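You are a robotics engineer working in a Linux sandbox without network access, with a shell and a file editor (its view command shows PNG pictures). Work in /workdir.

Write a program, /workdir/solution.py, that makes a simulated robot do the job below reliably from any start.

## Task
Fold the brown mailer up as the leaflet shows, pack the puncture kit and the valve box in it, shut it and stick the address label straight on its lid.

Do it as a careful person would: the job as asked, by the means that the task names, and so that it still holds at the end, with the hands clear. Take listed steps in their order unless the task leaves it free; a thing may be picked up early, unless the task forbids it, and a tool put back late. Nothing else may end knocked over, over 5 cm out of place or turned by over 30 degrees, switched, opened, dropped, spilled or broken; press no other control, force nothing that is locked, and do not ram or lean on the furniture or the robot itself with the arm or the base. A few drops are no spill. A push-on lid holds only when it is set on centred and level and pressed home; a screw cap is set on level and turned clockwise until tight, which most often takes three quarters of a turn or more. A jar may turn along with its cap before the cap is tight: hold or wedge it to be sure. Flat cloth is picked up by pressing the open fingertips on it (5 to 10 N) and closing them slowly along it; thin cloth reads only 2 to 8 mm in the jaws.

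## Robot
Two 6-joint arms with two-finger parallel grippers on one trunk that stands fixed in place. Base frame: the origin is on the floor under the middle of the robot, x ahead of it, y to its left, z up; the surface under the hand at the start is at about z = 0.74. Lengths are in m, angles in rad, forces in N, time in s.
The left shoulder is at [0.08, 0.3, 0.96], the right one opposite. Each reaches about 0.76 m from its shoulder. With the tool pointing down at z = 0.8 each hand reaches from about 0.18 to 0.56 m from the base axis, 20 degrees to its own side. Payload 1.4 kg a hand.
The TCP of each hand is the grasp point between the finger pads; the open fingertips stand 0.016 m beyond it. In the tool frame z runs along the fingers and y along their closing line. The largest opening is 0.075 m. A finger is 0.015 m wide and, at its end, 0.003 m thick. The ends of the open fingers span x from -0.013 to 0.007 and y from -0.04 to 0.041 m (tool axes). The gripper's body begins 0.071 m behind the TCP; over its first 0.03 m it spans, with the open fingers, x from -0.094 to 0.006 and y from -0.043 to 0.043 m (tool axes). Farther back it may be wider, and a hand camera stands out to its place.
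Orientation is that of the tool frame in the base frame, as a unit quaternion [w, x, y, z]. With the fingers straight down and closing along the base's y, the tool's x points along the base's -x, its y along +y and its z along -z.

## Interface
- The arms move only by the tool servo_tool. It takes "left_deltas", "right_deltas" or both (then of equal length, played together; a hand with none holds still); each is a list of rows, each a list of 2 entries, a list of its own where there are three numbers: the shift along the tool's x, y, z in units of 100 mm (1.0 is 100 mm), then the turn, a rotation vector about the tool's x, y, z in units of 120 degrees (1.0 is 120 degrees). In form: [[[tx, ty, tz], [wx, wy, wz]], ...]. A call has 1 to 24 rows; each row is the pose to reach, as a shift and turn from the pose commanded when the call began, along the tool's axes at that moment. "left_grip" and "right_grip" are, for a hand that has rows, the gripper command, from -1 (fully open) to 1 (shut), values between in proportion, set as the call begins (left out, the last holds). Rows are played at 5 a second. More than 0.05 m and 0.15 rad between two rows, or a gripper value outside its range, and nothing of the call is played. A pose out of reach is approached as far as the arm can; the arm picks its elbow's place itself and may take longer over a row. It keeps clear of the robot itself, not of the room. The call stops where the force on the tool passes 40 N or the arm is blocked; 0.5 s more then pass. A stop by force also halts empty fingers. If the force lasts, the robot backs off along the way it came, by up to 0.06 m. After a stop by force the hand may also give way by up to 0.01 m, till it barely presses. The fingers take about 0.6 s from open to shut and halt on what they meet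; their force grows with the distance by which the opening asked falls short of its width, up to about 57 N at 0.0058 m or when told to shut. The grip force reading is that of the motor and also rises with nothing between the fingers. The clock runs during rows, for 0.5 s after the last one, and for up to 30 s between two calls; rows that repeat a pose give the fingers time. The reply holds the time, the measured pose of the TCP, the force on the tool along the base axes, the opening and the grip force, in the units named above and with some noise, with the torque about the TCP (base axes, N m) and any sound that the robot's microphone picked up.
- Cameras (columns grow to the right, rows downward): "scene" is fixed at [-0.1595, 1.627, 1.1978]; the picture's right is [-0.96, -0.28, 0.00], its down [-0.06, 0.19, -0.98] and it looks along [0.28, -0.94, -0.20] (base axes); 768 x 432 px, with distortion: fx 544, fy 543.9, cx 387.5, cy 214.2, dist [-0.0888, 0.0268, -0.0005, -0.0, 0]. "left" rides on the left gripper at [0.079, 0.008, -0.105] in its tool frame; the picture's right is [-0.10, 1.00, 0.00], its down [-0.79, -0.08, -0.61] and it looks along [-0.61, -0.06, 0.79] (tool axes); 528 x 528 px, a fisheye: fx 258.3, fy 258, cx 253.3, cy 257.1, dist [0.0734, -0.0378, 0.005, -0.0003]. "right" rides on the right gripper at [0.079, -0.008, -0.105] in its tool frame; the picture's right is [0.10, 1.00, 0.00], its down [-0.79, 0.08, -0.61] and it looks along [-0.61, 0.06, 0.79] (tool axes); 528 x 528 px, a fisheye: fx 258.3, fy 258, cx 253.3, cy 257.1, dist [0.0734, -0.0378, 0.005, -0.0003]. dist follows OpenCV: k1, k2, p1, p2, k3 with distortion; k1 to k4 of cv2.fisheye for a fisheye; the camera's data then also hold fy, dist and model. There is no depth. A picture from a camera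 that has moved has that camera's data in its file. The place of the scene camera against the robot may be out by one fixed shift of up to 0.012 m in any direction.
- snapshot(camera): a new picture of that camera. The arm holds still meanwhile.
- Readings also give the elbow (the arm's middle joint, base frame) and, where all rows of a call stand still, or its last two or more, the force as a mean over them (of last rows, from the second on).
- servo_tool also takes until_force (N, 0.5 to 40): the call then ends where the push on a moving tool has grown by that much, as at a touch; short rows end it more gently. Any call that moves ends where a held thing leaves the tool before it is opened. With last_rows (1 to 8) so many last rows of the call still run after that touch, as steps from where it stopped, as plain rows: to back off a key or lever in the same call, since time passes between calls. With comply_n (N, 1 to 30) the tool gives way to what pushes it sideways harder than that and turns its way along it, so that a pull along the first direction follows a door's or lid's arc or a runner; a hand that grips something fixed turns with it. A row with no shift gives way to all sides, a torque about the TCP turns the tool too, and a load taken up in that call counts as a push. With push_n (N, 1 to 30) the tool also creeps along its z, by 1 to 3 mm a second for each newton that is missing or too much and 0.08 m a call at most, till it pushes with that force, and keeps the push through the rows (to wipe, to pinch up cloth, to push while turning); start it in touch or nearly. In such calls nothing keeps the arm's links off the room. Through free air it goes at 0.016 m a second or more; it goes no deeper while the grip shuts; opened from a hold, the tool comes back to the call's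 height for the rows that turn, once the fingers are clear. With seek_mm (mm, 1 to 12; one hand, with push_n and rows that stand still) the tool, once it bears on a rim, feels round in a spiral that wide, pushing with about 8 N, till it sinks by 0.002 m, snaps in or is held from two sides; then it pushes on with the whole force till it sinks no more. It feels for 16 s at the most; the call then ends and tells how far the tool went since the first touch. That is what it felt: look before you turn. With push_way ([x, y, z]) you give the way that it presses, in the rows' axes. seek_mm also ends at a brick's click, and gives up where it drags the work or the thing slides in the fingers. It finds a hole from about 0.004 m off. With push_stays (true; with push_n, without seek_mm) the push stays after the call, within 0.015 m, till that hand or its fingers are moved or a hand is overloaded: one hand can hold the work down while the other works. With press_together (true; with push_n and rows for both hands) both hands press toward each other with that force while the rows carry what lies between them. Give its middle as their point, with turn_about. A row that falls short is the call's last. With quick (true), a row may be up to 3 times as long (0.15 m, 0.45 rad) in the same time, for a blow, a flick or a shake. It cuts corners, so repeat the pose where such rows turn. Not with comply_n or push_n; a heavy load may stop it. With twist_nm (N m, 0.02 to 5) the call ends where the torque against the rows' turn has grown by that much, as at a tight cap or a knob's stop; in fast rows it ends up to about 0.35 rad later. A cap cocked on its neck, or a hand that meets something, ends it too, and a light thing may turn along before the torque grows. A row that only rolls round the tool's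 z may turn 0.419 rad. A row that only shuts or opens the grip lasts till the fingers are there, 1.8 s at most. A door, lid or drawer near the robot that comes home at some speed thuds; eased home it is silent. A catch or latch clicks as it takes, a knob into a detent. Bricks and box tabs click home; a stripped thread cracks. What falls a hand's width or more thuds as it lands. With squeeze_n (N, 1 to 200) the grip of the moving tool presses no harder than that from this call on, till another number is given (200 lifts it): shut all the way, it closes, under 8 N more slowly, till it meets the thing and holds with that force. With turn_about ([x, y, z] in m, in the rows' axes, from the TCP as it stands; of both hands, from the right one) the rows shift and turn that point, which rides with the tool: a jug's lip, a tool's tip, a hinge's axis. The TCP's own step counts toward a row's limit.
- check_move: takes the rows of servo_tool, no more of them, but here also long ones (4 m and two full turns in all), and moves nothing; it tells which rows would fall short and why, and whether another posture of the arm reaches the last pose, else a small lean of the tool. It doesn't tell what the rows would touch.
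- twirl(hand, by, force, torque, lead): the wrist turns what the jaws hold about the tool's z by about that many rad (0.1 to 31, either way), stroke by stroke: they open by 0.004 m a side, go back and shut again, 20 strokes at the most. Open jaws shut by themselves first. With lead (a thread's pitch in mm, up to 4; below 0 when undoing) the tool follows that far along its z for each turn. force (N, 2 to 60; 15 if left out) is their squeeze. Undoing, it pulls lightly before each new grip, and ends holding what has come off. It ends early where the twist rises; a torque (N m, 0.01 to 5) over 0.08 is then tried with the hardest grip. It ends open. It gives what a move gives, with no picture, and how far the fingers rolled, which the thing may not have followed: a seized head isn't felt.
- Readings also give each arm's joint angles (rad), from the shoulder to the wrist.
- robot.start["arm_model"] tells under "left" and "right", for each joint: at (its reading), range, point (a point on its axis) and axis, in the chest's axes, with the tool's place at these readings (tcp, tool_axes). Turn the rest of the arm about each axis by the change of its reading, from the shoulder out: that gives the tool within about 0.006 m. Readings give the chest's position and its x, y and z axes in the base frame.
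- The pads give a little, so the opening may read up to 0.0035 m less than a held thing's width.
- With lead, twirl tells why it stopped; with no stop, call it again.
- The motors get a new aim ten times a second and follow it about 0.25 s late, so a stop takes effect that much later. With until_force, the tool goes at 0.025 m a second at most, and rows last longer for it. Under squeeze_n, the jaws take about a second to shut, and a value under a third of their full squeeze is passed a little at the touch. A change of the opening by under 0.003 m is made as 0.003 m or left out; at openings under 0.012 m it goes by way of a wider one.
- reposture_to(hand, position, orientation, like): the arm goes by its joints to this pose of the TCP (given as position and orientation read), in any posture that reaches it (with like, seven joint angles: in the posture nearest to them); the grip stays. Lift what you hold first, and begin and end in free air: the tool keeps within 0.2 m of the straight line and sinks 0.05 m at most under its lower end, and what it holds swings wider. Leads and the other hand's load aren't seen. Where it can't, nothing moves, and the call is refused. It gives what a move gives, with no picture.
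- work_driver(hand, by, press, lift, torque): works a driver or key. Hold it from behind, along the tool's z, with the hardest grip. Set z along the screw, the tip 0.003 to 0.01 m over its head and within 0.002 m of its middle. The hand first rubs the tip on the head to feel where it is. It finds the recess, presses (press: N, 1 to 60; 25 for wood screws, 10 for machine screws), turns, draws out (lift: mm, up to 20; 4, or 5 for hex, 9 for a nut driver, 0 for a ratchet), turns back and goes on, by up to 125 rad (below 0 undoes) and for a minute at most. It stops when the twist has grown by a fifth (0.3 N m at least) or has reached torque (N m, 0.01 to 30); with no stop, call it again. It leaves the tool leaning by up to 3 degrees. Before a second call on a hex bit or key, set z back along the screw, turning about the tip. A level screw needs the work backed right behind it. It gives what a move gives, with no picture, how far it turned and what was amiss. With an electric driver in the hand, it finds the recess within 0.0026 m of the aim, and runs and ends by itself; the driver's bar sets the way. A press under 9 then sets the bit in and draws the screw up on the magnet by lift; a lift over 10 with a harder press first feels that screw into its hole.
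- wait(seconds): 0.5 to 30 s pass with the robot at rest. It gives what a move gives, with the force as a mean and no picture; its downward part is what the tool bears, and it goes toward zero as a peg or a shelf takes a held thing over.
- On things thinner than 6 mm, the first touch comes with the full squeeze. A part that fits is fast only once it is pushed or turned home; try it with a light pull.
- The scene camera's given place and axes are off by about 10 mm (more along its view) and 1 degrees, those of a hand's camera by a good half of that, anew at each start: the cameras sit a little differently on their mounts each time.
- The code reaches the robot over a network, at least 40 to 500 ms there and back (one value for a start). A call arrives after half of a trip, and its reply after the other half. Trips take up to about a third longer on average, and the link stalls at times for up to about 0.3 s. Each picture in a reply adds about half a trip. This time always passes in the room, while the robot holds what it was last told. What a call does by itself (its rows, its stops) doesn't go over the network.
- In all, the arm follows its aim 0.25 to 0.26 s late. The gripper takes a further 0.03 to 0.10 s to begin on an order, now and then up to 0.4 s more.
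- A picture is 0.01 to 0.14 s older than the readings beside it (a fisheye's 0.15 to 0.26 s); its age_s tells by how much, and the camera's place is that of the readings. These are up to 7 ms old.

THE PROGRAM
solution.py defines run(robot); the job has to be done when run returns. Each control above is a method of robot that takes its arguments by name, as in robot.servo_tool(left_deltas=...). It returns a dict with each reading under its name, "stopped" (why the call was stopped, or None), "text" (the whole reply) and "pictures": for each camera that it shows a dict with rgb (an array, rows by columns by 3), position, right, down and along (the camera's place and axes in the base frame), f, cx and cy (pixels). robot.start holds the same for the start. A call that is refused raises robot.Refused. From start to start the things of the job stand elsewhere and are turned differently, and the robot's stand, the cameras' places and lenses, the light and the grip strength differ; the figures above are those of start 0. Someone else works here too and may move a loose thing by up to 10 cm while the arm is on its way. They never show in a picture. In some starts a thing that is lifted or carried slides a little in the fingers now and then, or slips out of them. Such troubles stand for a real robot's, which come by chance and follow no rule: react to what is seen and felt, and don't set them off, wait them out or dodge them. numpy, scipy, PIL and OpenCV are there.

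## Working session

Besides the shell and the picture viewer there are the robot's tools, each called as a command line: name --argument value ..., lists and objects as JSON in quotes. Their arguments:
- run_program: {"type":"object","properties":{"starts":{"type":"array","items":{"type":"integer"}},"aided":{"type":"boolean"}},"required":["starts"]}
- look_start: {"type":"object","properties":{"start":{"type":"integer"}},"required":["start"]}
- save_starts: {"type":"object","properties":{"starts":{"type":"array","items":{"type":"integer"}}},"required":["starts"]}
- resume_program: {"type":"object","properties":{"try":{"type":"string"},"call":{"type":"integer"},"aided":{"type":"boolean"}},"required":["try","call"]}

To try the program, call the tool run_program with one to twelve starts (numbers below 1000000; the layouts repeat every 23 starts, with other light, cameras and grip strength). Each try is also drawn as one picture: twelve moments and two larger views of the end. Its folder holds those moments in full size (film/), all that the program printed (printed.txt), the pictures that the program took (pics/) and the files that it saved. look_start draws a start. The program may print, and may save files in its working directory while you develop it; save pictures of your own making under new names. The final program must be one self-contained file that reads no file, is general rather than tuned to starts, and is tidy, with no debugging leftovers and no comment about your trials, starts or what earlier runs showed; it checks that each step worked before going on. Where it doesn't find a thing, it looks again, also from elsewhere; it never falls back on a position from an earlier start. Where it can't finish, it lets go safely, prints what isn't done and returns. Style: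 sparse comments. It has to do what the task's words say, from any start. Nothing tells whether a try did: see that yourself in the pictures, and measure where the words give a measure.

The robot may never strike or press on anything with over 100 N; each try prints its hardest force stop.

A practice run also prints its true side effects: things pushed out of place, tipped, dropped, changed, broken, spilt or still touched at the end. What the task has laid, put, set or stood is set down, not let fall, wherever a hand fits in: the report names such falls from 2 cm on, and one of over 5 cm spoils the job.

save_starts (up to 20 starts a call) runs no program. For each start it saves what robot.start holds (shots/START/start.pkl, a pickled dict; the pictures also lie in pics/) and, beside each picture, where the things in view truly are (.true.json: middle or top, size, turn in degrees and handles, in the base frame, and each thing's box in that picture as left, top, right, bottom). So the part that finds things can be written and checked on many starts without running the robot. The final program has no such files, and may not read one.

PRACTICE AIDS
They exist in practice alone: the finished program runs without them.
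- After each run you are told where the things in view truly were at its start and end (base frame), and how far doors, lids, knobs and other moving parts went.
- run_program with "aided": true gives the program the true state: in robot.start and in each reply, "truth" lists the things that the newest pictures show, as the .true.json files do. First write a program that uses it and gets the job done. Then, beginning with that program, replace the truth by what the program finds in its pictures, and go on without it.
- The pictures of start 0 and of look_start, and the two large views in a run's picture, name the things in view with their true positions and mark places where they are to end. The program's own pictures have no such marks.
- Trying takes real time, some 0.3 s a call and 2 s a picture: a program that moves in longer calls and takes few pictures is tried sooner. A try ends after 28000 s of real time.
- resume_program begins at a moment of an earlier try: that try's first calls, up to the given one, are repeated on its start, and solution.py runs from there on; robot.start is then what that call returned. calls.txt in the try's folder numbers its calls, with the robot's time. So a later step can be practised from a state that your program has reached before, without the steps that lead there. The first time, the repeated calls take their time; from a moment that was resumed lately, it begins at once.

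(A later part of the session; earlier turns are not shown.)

```bash
cd /workdir/dev; sed -n '/MARK m17 /,/MARK m18 /p' ../runs/080_start13/log.txt | grep -v "route\|snap\|try" | cut -c1-170 | sed -n '1,36p'; grep -o "front=[0-9]*\|^MARK m[0-9]*" ../runs/080_start13/log.txt | tr '\n' ' ' | sed 's/.*MARK m15/m15/'
```

```text
MARK m17 540
PLAN Roll inner_r 21.2 right [1, -15, 30] seat [(-25, -88), 1, -45]
541 r [329.1  -5.2 200.5] e [-167.3  163.1  -29.5] F [ 0. -0.  0.] g 28.1/0 w[21.5 -5.4 -0.6] 
542 r [ 496.  -167.2  229. ] e [-0.4  1.  -1. ] F [-0.  2.  1.] g 28.1/0  
543 l [-26.3 -72.7  65.8] e [-1.3 -0.4 -1.6] F [-1.  0.  1.] g 36.3/0  
  fit 0.95 [80] off [-11.4   3.7] 1.0 {'front_ear_r': (97, 89), 'inner_r': (61, 69), 'top_l': (-3, 0)}
545 l [-25.9 -75.4  64.6] e [-0.9 -3.1 -2.9] F [0. 1. 1.] g 36.3/0  
546 l [-25.6 -72.5  68.2] e [-0.6 -0.2  0.8] F [-0.  0. -2.] g 36.3/0  
547 l [-24.9 -67.3  26.8] e [ 0.1 -1.5 -1.1] F [1. 0. 2.] g 36.3/0  
548 l [-24.7 -66.5  27. ] e [ 0.3 -0.7 -0.9] F [ 1. -1.  2.] g 2.6/24  mailer=(421, 162, 742, -88, 0)
549 l [-23.9 -62.3  27.5] e [ 1.1 -0.4 -0.7] F [ 1. -2.  2.] g 2.6/25  front=90
550 r [108.1 -11.9  80.3] e [ 2.4 -2.1 -1.5] F [1. 1. 1.] g 70.3/0  mailer=(420, 162, 741, -88, 0)
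551 r [105.  -10.9  80.3] e [-0.7 -1.1 -1.5] F [ 2. -2.  1.] g 70.3/0  
  fit 0.83 [191] off [-9.4  5.2] 1.3 {'front_ear_r': (97, 89), 'back_ear_r': (99, 89), 'top_r': (46, 41), 'inner_r': (64, 69)}
553 r [104.5 -10.   81.2] e [-1.2 -0.2 -0.6] F [ 2. -2.  1.] g 70.3/0  
554 r [ 87.2 -10.8  51.3] e [-1.  -1.  -0.2] F [ 2. -1.  1.] g 70.3/0  
555 l [-24.  -61.2  27.7] e [ 1.   0.4 -0.6] F [ 0. -2.  0.] g 2.6/24  mailer=(421, 162, 742, -88, 0)
556 r [61.7 -9.  59.4] e [ 6.7  0.8 -4.2] F [ 4. -3. -0.] g 70.3/1 w[-0.1 -1.5 -0.6] mailer=(421, 164, 742, -88, 0) outer_r=77
557 l [-23.3 -59.8  28.8] e [1.7 1.9 0.5] F [ 0.  1. 11.] g 2.6/25  mailer=(421, 165, 742, -87, 0) front=91 outer_r=76
558 r [64.9 -6.  36.6] e [-2.4  3.8  8.3] F [ 0. -1.  4.] g 47.4/0  mailer=(421, 165, 741, -87, 0) inner_r=98 top_r=34 outer_r=83 back_ear_r=95 back=91
559 r [ 86.5 -15.9   9.5] e [ 15.6  -6.1 -12.3] F [ 4. -3.  2.] g 35.5/0 w[-1.7 -3.1  0.2] mailer=(420, 164, 742, -87, 0) front_ear_r=90 outer_r=90 inner_r=114 top_r=66 b
560 r [ 84.  -15.3   9. ] e [ 9.4 -5.5 -9.5] F [-0. -1.  1.] g 26.6/1 w[-2.  -1.8  0.3] mailer=(420, 163, 742, -88, 0) inner_r=113.2 top_r=65.7
561 r [ 75.2 -11.4  10.3] e [ 0.2 -1.6 -3.7] F [ 1. -0.  1.] g 26.6/0  outer_r=89 inner_r=102.9 top_r=61.8
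562 r [ 78.9 -10.1  10.4] e [ 3.9 -0.3 -3.6] F [2. 0. 2.] g 8.5/33  mailer=(420, 164, 742, -87, 0) outer_r=90 inner_r=115.1 top_r=64.7
563 r [79.7 -9.7 11.2] e [ 2.7  0.1 -5.8] F [-4.  3. -2.] g 8.5/32  inner_r=115.7 top_r=64.1
564 r [79.8 -9.8 11.1] e [ 2.8  0.  -5.9] F [-2.  2. -3.] g 8.5/32  
565 r [79.7 -9.5 11.3] e [ 0.7  0.3 -5.7] F [-3.  2. -2.] g 8.5/32  
566 r [79.6 -9.4 11.3] e [ 0.6  0.4 -5.7] F [-3.  1. -1.] g 8.9/9  inner_r=114.8 top_r=65.1
567 r [78.2 -8.4 12.5] e [-0.8  1.4 -4.5] F [-0. -0.  2.] g 8.9/9  mailer=(420, 164, 741, -87, 0)
568 r [76.6 -7.4 12.9] e [-2.4  2.4 -0.1] F [-1.  0. 11.] g 9.2/9  inner_r=114.5 top_r=65.4
569 r [79.5 -9.9 11.1] e [ 0.5 -0.1 -3.9] F [ 2. -2. -4.] g 8.9/10  mailer=(420, 163, 742, -88, 0)
570 r [77.  -9.  13.7] e [-2.   0.8 -1.3] F [-0. -1. -0.] g 14.1/1  inner_r=110.6 top_r=63.6
571 r [77.2 -9.4 19.6] e [-1.8  0.4 -7.4] F [ 1. -1. -2.] g 14.1/1  inner_r=111.0 top_r=62.7
572 r [78.5 -9.6 19.1] e [-0.5  0.2 -7.9] F [-1. -0.  0.] g 9.2/6  mailer=(420, 164, 742, -87, 0) inner_r=115.0 top_r=64.8
   !! stopped in row 2 (right hand): the held thing left the tool; the commanded pose is now the measured one ['stopped in row 2 (right hand): the held thing left the too
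573 l [-22.2 -60.9  28.4] e [2.8 0.7 0.1] F [ 0. -1. 12.] g 2.2/58 w[-0.5 -1.4 -0. ] 
m15 front=67 front=90 front=76 front=92 front=81 MARK m16 front=89 front=81 MARK m17 front=90 front=91 front=81 MARK m18 MARK m19 front=90 front=89 front=90 front=81 MARK m20 MARK m21 front=91 front=92 front=91 front=92 front=91 front=92 front=81 MARK m22 MARK m23 MARK m24 front=82 front=90 front=91 front=92 front=81 MARK m25 MARK m26 
```

```bash
cd /workdir/dev; wc -l *.py; cat build.sh; cat e19.py; cat x_common.py | head -80
```

```text
    24 dry.py
    32 e15.py
    38 e16.py
    17 e17.py
    28 e18.py
    14 e19.py
    30 e20.py
    22 fitarm.py
    53 fitcol.py
    45 geo.py
    23 lay.py
    22 meas.py
    48 off.py
    53 p0_dev.py
   381 p1_arm.py
   510 p2_eyes.py
   233 p3_room.py
   235 p4_plan.py
   830 p5_steps.py
   136 p6_survey.py
   424 p7_job.py
    15 pics.py
    18 show.py
    66 vis0.py
    27 vt.py
    36 vw.py
    58 x_common.py
  3418 total
#!/bin/bash
# build.sh main.py [run start mark]
cd /workdir/dev
cat p1_arm.py p0_dev.py p[2-9]_*.py x_common.py $1 > ../solution.py
if [ -n "$2" ]; then f=$(ls ../runs/$(printf %03d $2)_start$3/$4.pkl); echo "RESUME = '$(base64 -w0 $f)'" >> ../solution.py; echo $f; grep -h "MARK $4 " $(dirname $f)/log.txt; fi
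echo "STOP = ${STOP:-99}" >> ../solution.py
python3 -c "import ast;ast.parse(open('../solution.py').read())"
def main():
    try:
        if not RESUME: J.persist(J.survey); J.persist(J.calibrate); mark("cal"); J.n = 0
        if not hasattr(J, "stuck"): J.stuck = None
        for _ in range(STOP):
            J.n = getattr(J, "n", 0) + 1
            if J.n > 70 or not J.advance(): break
            mark("m%d" % J.n)
        J.persist(J.let_go); print("done", J.n, J.undone(), J.stuck)
    except Exception as e:
        import traceback; log(traceback.format_exc()); print("FAILED", repr(e))


RESUME = None


RESUME = None
def tilt(R): return "b", np.round(-R[:, 2], 2).tolist(), "cam", np.round(R[:, 0], 2).tolist()
def describe(plan):
    def d(w):
        if w is None: return ""
        if isinstance(w, Key): return f"{np.round(w.tip.reshape(-1, 3)[0] * 1e3)} {hpl(w.R.reshape(-1, 3, 3)[0])}"
        if isinstance(w, Grip): return str(w[1:])
        if isinstance(w, tuple) and len(w) == 2 and isinstance(w[0], Key): return " ".join("%d/%d/%d" % hpl(R) for R in w[0].R[::2])
        if isinstance(w, np.ndarray): return str(hpl(w))
        if hasattr(w, "__dict__"): return str([v for k, v in vars(w).items() if np.isscalar(v)])
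        return str([d(v) if hasattr(v, "__dict__") else v for v in w])
    return d(plan.way) + " seat " + d(plan.seat)
def hpl(R):
    h, l, p = Rotation.from_matrix(R @ DOWN.T).as_euler("ZXY", degrees=True); return round(h), round(-p), round(l)
def errors(job):
    x = job.eyes.x; t = true_pose() if "brown mailer" in TRUTH else x[:3]
    bad = {k: (round(job.eyes.angle(k)), round(TRUTH[k]["now"])) for k in NAMES[1:] if k in FRESH and abs(job.eyes.angle(k) - TRUTH[k]["now"]) > 2.5}
    return "off", (x[:2] - t[:2]) * 1e3, "%.1f" % deg(wrap(x[2] - t[2])), bad
def report(job, share, views=()):
    log("  fit %.2f" % share, [int(v.expected.sum()) for v in views], *errors(job))
def sync(job, before, share):
    if TRUTH: peek()
    log("  SEEN %.2f" % share, job.state[:3] * (1e3, 1e3, deg(1)), {k: round(job.eyes.angle(k)) for k, i in list(INDEX.items())[1:] if abs(job.eyes.angle(k) - deg(before[2 + i])) > 2}, *errors(job), "clicks", job.body.clicks)
    true = bent(job.state, **{k: TRUTH[k]["now"] for k in NAMES[1:] if k in TRUTH})
    pickle.dump(dict(sync=true, seen=job.state, before=before, truth=dict(TRUTH)), open("s_%04d.pkl" % CALLS[0], "wb"))
def record(eyes, view, picture):
    if not CALLS[0]: return
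    d = {k: v for k, v in vars(view).items() if k not in ("rgb", "arm", "clear", "backdrop")}
    pickle.dump(dict(view=d, side=view.arm.side, mount=view.arm.mount, png=cv2.imencode(".png", np.asarray(picture["rgb"]))[1], clear=np.packbits(view.clear),
                     x=eyes.x, P=eyes.P, truth=dict(TRUTH), fresh=list(FRESH), why=sys._getframe(2).f_code.co_name), open("v_%04d.pkl" % CALLS[0], "wb"))
def peek(camera="scene"):
    B.hear(B.robot.snapshot(camera=camera))
def mark(name):
    J.body.robot = None
    for v in E.lens.values(): v.rgb = None
    import sys, types
    m = sys.modules.setdefault(Job.__module__, types.ModuleType(Job.__module__))
    for k, v in list(globals().items()):
        if isinstance(v, type) and not hasattr(m, k): setattr(m, k, v)
    pickle.dump((CALLS[0], J, dict(TRUTH), dict(LASTT)), open(name + ".pkl", "wb"))
    J.body.robot = SPY
    log("MARK", name, CALLS[0])
def run(robot):
    global B, E, J, SPY
    SPY = Spy(robot)
    if RESUME:
        import base64, io
        class U(pickle.Unpickler):
            def find_class(s, m, n): return globals()[n] if n in globals() and not m.startswith("numpy") else super().find_class(m, n)
        CALLS[0], J, t, l = U(io.BytesIO(base64.b64decode(RESUME))).load()
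        TRUTH.update(t); LASTT.update(l); J.body.robot = SPY
    else:
        J = Job(SPY)
    B, E = J.body, J.eyes
    try: main()
    finally: pickle.dump(REC, open('rec.pkl', 'wb'))
```

```bash
cd /workdir/dev; cat p7_job.py
```

```text
# ---------------------------------------------------------------- the job

# Hand poses (x, y, z, heading, pitch) from which the table is seen, as for the left hand.
TOURS = (((0.27, 0.34, 0.97, 0, 0), (0.33, 0.33, 1.03, 0, 15), (0.42, 0.2, 1.04, -20, 35), (0.36, 0.05, 1.0, -35, 20)),
         ((0.28, 0.46, 0.94, 30, 0), (0.43, 0.42, 0.96, 10, 15), (0.45, 0.12, 0.96, -30, 25), (0.3, 0.14, 0.95, -40, 0)))


class Hands:
    """Moves and looks in the mailer's frame."""

    def __init__(self, robot):
        self.body = Body(robot)
        self.eyes = Eyes(self.body)
        self.room = Room(self.body, self.eyes)

    @property
    def state(self):
        return self.eyes.x[:STATE].copy()

    def look(self, arm, reaches=(12, 8, 5, 3, 3)):
        """Refine the belief by a picture, which is to show the mailer where it is believed."""
        view, before = self.room.set_off(self.eyes.view(arm)), self.state
        share = self.eyes.fit([view], reaches)
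        report(self, share, [view])  # DEV
        if share < MATCH:
            belief = self.eyes.x.copy(), self.eyes.P.copy()
            self.eyes.search([view], before)
            share = self.eyes.fit([view], reaches[-3:])
            report(self, share, [view])  # DEV
            if share < MATCH + 0.15 or view.expected.sum() < 40:
                self.eyes.adopt(*belief)
            elif travel(before[:3], self.state[:3]) > 0.02:
                raise Moved("mailer")
        return view

    def follow(self, arm, keys, speed, grip=None, **options):
        path = [(*placed(key, self.state), key.push @ rz(-self.state[2])) for key in keys]
        self.body.play({arm: path}, speed, {arm: 1 - 2 * keys[0].gap / WIDE if grip is None else grip}, **options)

    def bear(self, arm, keys, speed=0.05, most=20):
        """Follow the keys against a resistance, pushing harder or softer than they say as it turns out to need."""
        extra = 0
        for key in keys:
            force = np.clip(norm(key.push[0]) + extra, 0.01, most)
            self.follow(arm, [key._replace(push=key.push * force / norm(key.push[0]))], speed)
            extra = force + np.clip(0.8 * arm.shortfall(unit(arm.push[0])), -3, 3) - norm(key.push[0])
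            log("    bear %.1f" % force)  # DEV

    def squeeze(self, arm, force, gap=0):
        for limit in (force, 1.5 * force):
            self.body.play({arm: [(*arm.aim, arm.push)]}, grips={arm: 1 - 2 * gap * MM / WIDE}, rest=8, squeeze_n=limit)
            if gap or arm.squeeze > force / 2:
                break

    def unclasp(self, arm, gap):
        arm.cargo = None
        self.body.play({arm: [(*arm.aim, arm.push)]}, grips={arm: 1 - 2 * gap * MM / WIDE}, rest=3, squeeze_n=200)

    def dwell(self, seconds):
        self.body.take(self.body.robot.wait(seconds=seconds))

    def approach(self, arm, key):
        """Bring the hand to a key in free air, and set it right by a look from there."""
        self.room.go(arm, *placed(key, self.state), key.gap)
        self.body.settle(arm)
        view = self.look(arm)
        self.follow(arm, [key], 0.03)
        self.body.settle(arm)
        return view

    def bring(self, arm, key, speed):
        """Take what the hand carries to a key over the mailer, even if that is moved meanwhile."""
        for _ in range(3):
            self.room.go(arm, *placed(key, self.state), speed=speed)
            self.body.settle(arm)
            with suppress(Moved):
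                return self.look(arm)
        raise Moved("mailer")

    def park(self, arm):
        if norm(arm.aim[0] - self.room.home(arm)[0]) > 0.02:
            self.room.go(arm, *self.room.home(arm))
        if arm.adrift:
            self.body.resync(arm)

    def leave(self, arm, by=20 * MM * UP):
        """Take the push off and draw the hand back, as far as there is room."""
        tip, R = arm.aim
        tips = tip + np.linspace(1, 0, 6)[:, None] * by
        q = inverse(arm.side, tips, R)
        room = np.minimum(leeway(q), (SHELF.distance(balls(arm.side, q, arm.gap)) - SHELF_MARGIN - RADII).min(-1))
        self.body.play({arm: [(tip, R), (tips[np.argmax(room >= min(room[-1], 0))], R)]}, 0.05)
        self.eyes.moved(2 * MM, 1)

    def tour(self, looks):
        views = []
        for arm in self.body.arms:
            self.park(self.room.other(arm))
            for x, y, z, heading, pitch in looks:
                pose = vec(x, y * arm.side, z), tool(heading * arm.side, pitch)
                if self.room.clearance(arm, inverse(arm.side, *pose), WIDE) > 0.03:
                    self.room.go(arm, *pose, WIDE, 0.2)
                    views.append(self.eyes.view(arm))
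        return views

    def seek(self, name, find, views=()):
        """Find a thing in the views, or else in new ones."""
        found = find(views) if views else None
        for looks in TOURS[bool(views):]:
            if found is None:
                found = find(self.tour(looks))
        if found is None:
            raise GiveUp(f"the {name} is nowhere to be seen")
        return found

    def lookout(self, arm, known):
        """The hand's pose from which a picture would add most to what is known, and what would then be known."""
        shape, view = self.eyes.shape, copy(self.eyes.lens[arm])
        middles = np.array([contour.mean(0) for contour in shape.contours])
        doubt = np.diag(self.eyes.P)[2:STATE - 1] + 1e-4
        target = (middles.mean(0) + doubt @ middles / doubt.sum()) / 2
        R = np.vstack([TILTS] * 3)
        tips = target - np.repeat((0.24, 0.3, 0.36), len(TILTS))[:, None] * R[..., 2] - R @ arm.mount[0]
        q = inverse(arm.side, tips, R)
        some = np.flatnonzero(leeway(q) > 0.1)
        options = [(-np.inf, self.room.home(arm), known)]
        for k in self.room.chance.permutation(some[self.room.clearance(arm, q[some], arm.gap) > 0.05])[:60]:
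            view.p, view.R = tips[k] + R[k] @ arm.mount[0], R[k] @ arm.mount[1]
            then = known + self.eyes.telling(self.room.set_off(view, hide=False))
            worth = np.linalg.slogdet(np.eye(STATE) + self.eyes.P[:STATE, :STATE] @ then)[1]
            options.append((worth - 0.4 * np.abs(q[k] - arm.q).max(), (tips[k], R[k]), then))
        return max(options, key=lambda option: option[0])[1:]

    def inspect(self, before):
        """Look the mailer over with both hands' cameras, from more places if need be; before is its state at the last time."""
        views, known = [], 0
        for attempt in range(3):
            for arm in sorted(self.body.arms, key=lambda arm: -norm(arm.aim[0] - self.room.home(arm)[0])):
                self.park(self.room.other(arm))
                pose, known = self.lookout(arm, known)
                self.room.go(arm, *pose, speed=0.18)
                views.append(self.room.set_off(self.eyes.view(arm)))
            share = self.eyes.recognise(views, before, wide=attempt > 0)
            sync(self, before, share)  # DEV
            if share > 0.7 - 0.07 * attempt:
                self.eyes.former = None
                return views
        raise GiveUp("the mailer doesn't look as it should")


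class Job(Hands):
    def __init__(self, robot):
        super().__init__(robot)
        self.label, self.stuck, self.packed = None, None, {}
        self.tries, self.done, self.angles = Counter(), set(), {}
        self.goal, self.shifts, self.snags = (None, None), 0, 0

    def find_mailer(self, views):
        for pose in blank_poses(views):
            self.eyes.moved(0.02, 5, pose)
            share = self.eyes.fit(views, (30, 22, 16, 10, 6, 4, 3))
            report(self, share)  # DEV
            if share > MATCH:
                return pose

    def survey(self):
        views = self.tour(TOURS[0])
        self.seek("mailer", self.find_mailer, views)
        self.room.table, leaflet = find_table(views, self.eyes.shape)
        if leaflet:
            self.room.blocks["leaflet"] = leaflet
        self.locate("label", views)
        for name in BOXES:
            self.locate(name, views)

    def locate(self, name, views=()):
        if name == "label":
            self.label = label = self.seek(name, partial(find_label, table=self.room.table), views)
            self.room.blocks["feeder"] = Block(*label.centre[:2] + 0.016 * rz(label.yaw)[:2, 1], label.yaw, (0.125, 0.148, 0.08))
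        else:
            self.room.blocks[name] = self.seek(name, partial(find_box, name=name, table=self.room.table), views)

    def calibrate(self):
        """Look at the flat blank from close by, with the hands turned this way and that."""
        for arm in self.body.arms[::-1]:
            self.park(self.room.other(arm))
            side, middle = vec(1, arm.side, 1), self.eyes.shape.at("base", 0, 40)
            for offset, turn in (((0.05, 0.08, 0.1), (-70, 15, 0)), ((0, 0.05, 0.09), (20, 20, -20)), ((0, 0.02, 0.05), (-40, 20, 0))):
                R = tool(*turn * vec(arm.side, 1, arm.side))
                tips = np.linspace(middle + side * offset, side * (0.4, 0.2, TABLE + offset[2]), 20)
                q = inverse(arm.side, tips, np.array([R] * 20))
                fine = (leeway(q) > 0.1) & (self.room.clearance(arm, q, 0.0) > 0.02)
                if fine.any():
                    self.room.go(arm, tips[fine.argmax()], R, 0.0)
                    self.look(arm, (20, 14, 8, 5, 3, 3))

    def put_aside(self, name, floor, way):
        """Set a box down where it is farthest out of the way, and easy to take up later."""
        block, others = self.room.blocks[name], self.room.without(name).blocks.values()
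        spots = []
        for x, y in product(np.arange(0.28, 0.58, 0.025), np.arange(0.3, 0.54, 0.025)):
            spot = Block(x, y, np.arctan2(y - 0.3, x), 2 * block.half)
            outline = spot.outline()
            ease = min(floor.distance(way, outline).min() - 0.02, self.room.on_table(outline).min() - 0.01,
                       *[other.distance(outline).min() - 0.02 for other in others])
            cost = 0.03 * max(0.48 - y, 0) + 0.06 * max(abs(x - 0.42) - 0.06, 0) + 0.5 * max(0.015 - ease, 0)
            if ease > 0:
                spots.append(Move.spot(self.state, *spot.pose, cost))
        spots.sort(key=lambda spot: spot[2])
        for grips in (Move.PLAIN, Move.AWKWARD) if spots else ():
            plan = Move(self.state, name, block, spots[:16], Move.LIFT, grips).best(self.room, self.state)
            log("PLAN aside", name, len(spots), "%.1f" % (plan.score * 1e3), plan.way and plan.way[1:])  # DEV
            if plan.score > (6 if grips is Move.PLAIN else -3) * MM:
                plan.step.perform(self, *plan[2:])
                return True
        return False

    def shift(self, way):
        """Take the mailer as far along the way as one grip allows."""
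        kind = Carry if self.eyes.angle("front") > 60 > self.eyes.angle("lid") else Slide
        options = []
        for share in (1, 0.7, 0.5, 0.35, 0.2):
            options.append(kind(self.room, self.state, way[:max(int(share * len(way)), 2)]))
            if options[-1].score > 0.014:
                break
        best = max(options, key=lambda option: option.score + 0.01 * travel(way[0], option.poses[-1]))
        log("PLAN", kind.__name__, "%.1f" % (best.score * 1e3), way[0] * (1e3, 1e3, deg(1)), best.poses[-1] * (1e3, 1e3, deg(1)), len(best.poses), len(way))  # DEV
        if best.score > 0:
            best.do(self)
        return best.score > 0

    def make_room(self, steps):
        """Shift the mailer, or a box that is in its way, if that gives the steps room that they lack."""
        step, (title, goal) = steps[0], self.goal
        self.shifts += 1
        if self.shifts > 8 or lack_of_room(steps, self.room, self.state, 5 * MM) <= (4 if title == step.title else 2) * MM:
            return False
        floor = Floor(self.room.without(*BOXES), self.state)
        if title != step.title or travel(floor.start, goal) < 0.008:
            goal = floor.place_for(steps)
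        self.goal = step.title, goal
        way = floor.way_to(goal) if travel(floor.start, goal) > 0.008 else floor.start[None]
        gaps = {name: floor.distance(way, self.room.blocks[name].outline()).min() for name in BOXES if name not in self.packed}
        lack, without_boxes = (lack_of_room(steps, room, way[-1]) for room in (self.room, floor.room))
        reach = 0.07 if lack > max(without_boxes, 0) + 3 * MM else 0.02 if len(way) > 1 else 0
        in_the_way = [name for name in sorted(gaps, key=gaps.get) if gaps[name] < reach]
        if not in_the_way and isinstance(step, Pack) and lack > 4 * MM:
            in_the_way, self.goal = list(gaps), (None, None)
        if in_the_way:
            return any(self.put_aside(name, floor, way) for name in in_the_way)
        return len(way) > 1 and self.shift(way)

    def perform(self, step):
        plan, self.goal, self.shifts = step.best(self.room, self.state), (None, None), 0
        title, step = step.title, plan.step
        self.tries[title] += 1
        log("PLAN", type(step).__name__, step.name, "%.1f" % (plan.score * 1e3), plan.arm and plan.arm.name, describe(plan))  # DEV
        if self.tries[title] > 6:
            raise GiveUp(f"the step '{title}' doesn't come off")
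        if plan.score < -5 * MM:
            raise Snag(f"no room for the step '{title}'")
        clicks = self.body.clicks
        try:
            step.perform(self, *plan[2:])
        except Snag:
            for name in step.after:
                self.eyes.loosen(name, 30)
            raise
        finally:
            if self.body.clicks > clicks and isinstance(step, (Roll, Seat)):
                self.eyes.fix("front", "back", *[name + step.name[-2:] for name in ("outer", "top", "inner", "front_ear", "back_ear")])
        self.done.add(title)
        self.angles[title] = step.angle

    def overbend(self, title, angle, rest, most):
        """How far to bend a crease so that it springs back to rest: further, if the last time left it a little short."""
        short = rest - self.eyes.angle(title.split()[1])
        return min(self.angles.get(title, angle) + (title in self.done and 0 < short < 25) * min(short / 0.6, 12), most)

    def rolled(self, end):
        outer, top, inner = (self.eyes.angle(name + end) for name in ("outer", "top", "inner"))
        return outer > 78 and outer + top + inner > 250

    def fold_walls(self):
        state, angle, bend = self.state, self.eyes.angle, self.overbend
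        if angle("back") < 24 or angle("front") < 7:
            prised = bent(state, front=max(10, angle("front")))
            tilted = bent(prised, back=max(35, angle("back")))
            return ([Prise(state, bend("prise front", 28, 11, 45))] * int(angle("front") < 7)
                    + [Tilt(prised, bend("tilt back", 82, 34, 90))] * int(angle("back") < 24)
                    + [Front(tilted, 140), Back(bent(tilted, front=82), 155)])
        if angle("front") < 60 and max(angle("front_ear_l"), angle("front_ear_r")) < 30:
            return [Front(state, bend("front front", 140, 80, 155))]
        if angle("back") < 88 - 3 * self.tries["back back"] and max(angle("back_ear_l"), angle("back_ear_r")) < 30:
            return [Back(state, bend("back back", 155, 90, 164))]
        for name in ("front_ear_l", "front_ear_r", "back_ear_l", "back_ear_r"):
            if angle(name) < 75:
                return [Ear(state, name, bend("ear " + name, 150, 88, 160))]

    def roll_sides(self):
        state, lid, back = self.state, self.eyes.angle("lid"), self.eyes.angle("back")
        for end, other in (("_r", "_l"), ("_l", "_r")):
            if not self.rolled(end):
                # The side has to pass in front of the lid's wing, and over the back wall's ear.
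                if lid > 3 + 2 * (self.tries["pinch tuck"] - self.tries["roll inner" + end]):
                    return [Pinch([state], "tuck", [(x, 256) for x in (-20, 0, 20)], wall="lid", angle=-12)]
                allowed = 2 * self.tries["pinch back_ear_r"]
                if not 84 - allowed < back < 93.5 - lid + allowed and not self.rolled(other):
                    return [Either(*[Pinch([state], "back_ear" + e, [(s * 110, 82), (s * 118, 82)], wall="back", angle=92 - max(lid, 0) if back < 88 else 85)
                                     for s, e in ((1, "_r"), (-1, "_l"))])]
                return [Roll(state, end)]
            if "seat top" + end not in self.done:
                return [Seat(state, end)]
            if "top" + end not in self.eyes.fixed and self.tries["roll inner" + end] < 4:
                return [Roll(state, end)]

    def pack_boxes(self):
        for name in BOXES:
            if name not in self.packed:
                x = [place - np.sign(place) * 58 for place in self.packed.values()] + [29]
                return [Pack(self.state, name, self.room.blocks[name], np.clip(x[0], -36, 36))]

    def shut_lid(self):
        state, angle = self.state, self.eyes.angle
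        if angle("lid") < 30:
            for name in ("wing_r", "wing_l"):
                if angle(name) < 91 - 2 * self.tries["wing " + name]:
                    return [Wing(state, name, self.overbend("wing " + name, 158, 95, 164))]
            if angle("tuck") < 35:
                return [Crease(state, 92)]
        if angle("lid") < 72:
            return [Shut(state), Label(bent(state, lid=90, tuck=90), self.label)]
        if "dab lid" not in self.done or angle("lid") < 84 - 3 * self.tries["dab lid"]:
            return [Dab(state, "lid", [(0, -45)], 10, 70)]

    def stick_label(self):
        if self.stuck is None:
            return [Label(self.state, self.label)]
        if "dab label" not in self.done:
            x, y, yaw = self.stuck
            return [Dab(self.state, "label", [(x, y) + along * polar(deg(yaw) + 90) for along in (48, 29, 10, -10, -29, -48)], 8, 44)]

    def next_steps(self):
        """The leaflet's next step by how the mailer lies now, followed by others that are to have room in the same place."""
        if self.eyes.angle("rock") > 8:
            return [Flatten(self.state)]
        sides_up = self.rolled("_r") or self.rolled("_l")
        return (not sides_up and self.fold_walls()) or self.roll_sides() or self.pack_boxes() or self.shut_lid() or self.stick_label()

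    def take_stock(self, before):
        """See how the mailer and the boxes lie."""
        for name in NAMES[1:]:
            hidden = name in ("tuck", "wing_r", "wing_l") and self.eyes.angle("lid") > 80
            self.eyes.loosen(name, 0.5 if hidden else 6 if self.eyes.angle(name) > 5 else 2)
        views = self.inspect(before)
        for name in BOXES:
            if name not in self.packed:
                seen = find_box(views, name, self.room.table)
                if name not in self.room.blocks or seen and norm(seen.centre - self.room.blocks[name].centre) > 0.008:
                    self.locate(name, views)
                x, y, _ = rz(-self.state[2]) @ (self.room.blocks[name].centre - self.eyes.shape.t[0]) / MM
                if self.rolled("_r") and self.rolled("_l") and abs(x) < 55 and abs(y) < 40:
                    self.packed[name] = x
                    del self.room.blocks[name]
        if self.tries["label label"] and self.stuck is None:
            self.stuck = label_on_lid(views, self.state)

    def let_go(self):
        """Put back what the hands carry, open them where they are, and draw them back."""
        for arm in sorted(self.body.arms, key=lambda arm: arm not in self.body.busy):
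            if arm.cargo is not None and arm.gap > 0.02:
                tip, R = arm.taken
                self.room.go(arm, tip + 0.02 * UP, R)
                self.body.play({arm: [(tip, R, wrench(-2 * UP))]}, 0.03)
                self.unclasp(arm, 75)
            if norm(arm.aim[0] - self.room.home(arm)[0]) > 0.02:
                gap, holding = arm.gap / MM, MM < arm.gap < 0.02 or arm.cargo is not None
                self.unclasp(arm, gap + 20 * holding)
                if holding or self.room.clearance(arm, inverse(arm.side, *arm.aim), arm.gap) < 0.01:
                    self.leave(arm, -(0.065 if gap > 1 else 0.035) * arm.aim[1][:, 2])
            self.park(arm)

    def recover(self, snag):
        print("trying again:", type(snag).__name__.lower(), snag)
        log("SNAG", type(snag).__name__, snag)  # DEV
        self.snags += not isinstance(snag, Moved)
        self.let_go()
        if isinstance(snag, Missing):
            self.room.blocks.pop(str(snag), None)
            self.locate(str(snag))

    def persist(self, action, snag=None):
        for _ in range(5):
            try:
                if snag:
                    self.recover(snag)
                return action()
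            except Snag as another:
                snag = another
        raise GiveUp(f"the arms can't get on ({snag})")

    def advance(self):
        """Take one step on; False when none is left."""
        before, steps, snag = self.state, self.next_steps(), None
        if not steps:
            return False
        self.room.whim = min(0.15 * (self.snags + self.tries[steps[0].title]), 0.9)
        try:
            if not self.make_room(steps):
                self.perform(steps[0])
            self.snags = 0
        except Snag as trouble:
            snag = trouble
        self.persist(partial(self.take_stock, before), snag)
        return True

    def undone(self):
        parts = {"the mailer isn't folded": self.rolled("_r") and self.rolled("_l"),
                 **{f"the {name} isn't packed": name in self.packed for name in BOXES},
                 "the lid isn't shut": "dab lid" in self.done and self.eyes.angle("lid") >= 72,
                 "the label isn't stuck on straight": "dab label" in self.done and abs(self.stuck[2]) < rad(5)}
        return [part for part, done in parts.items() if not done]
```

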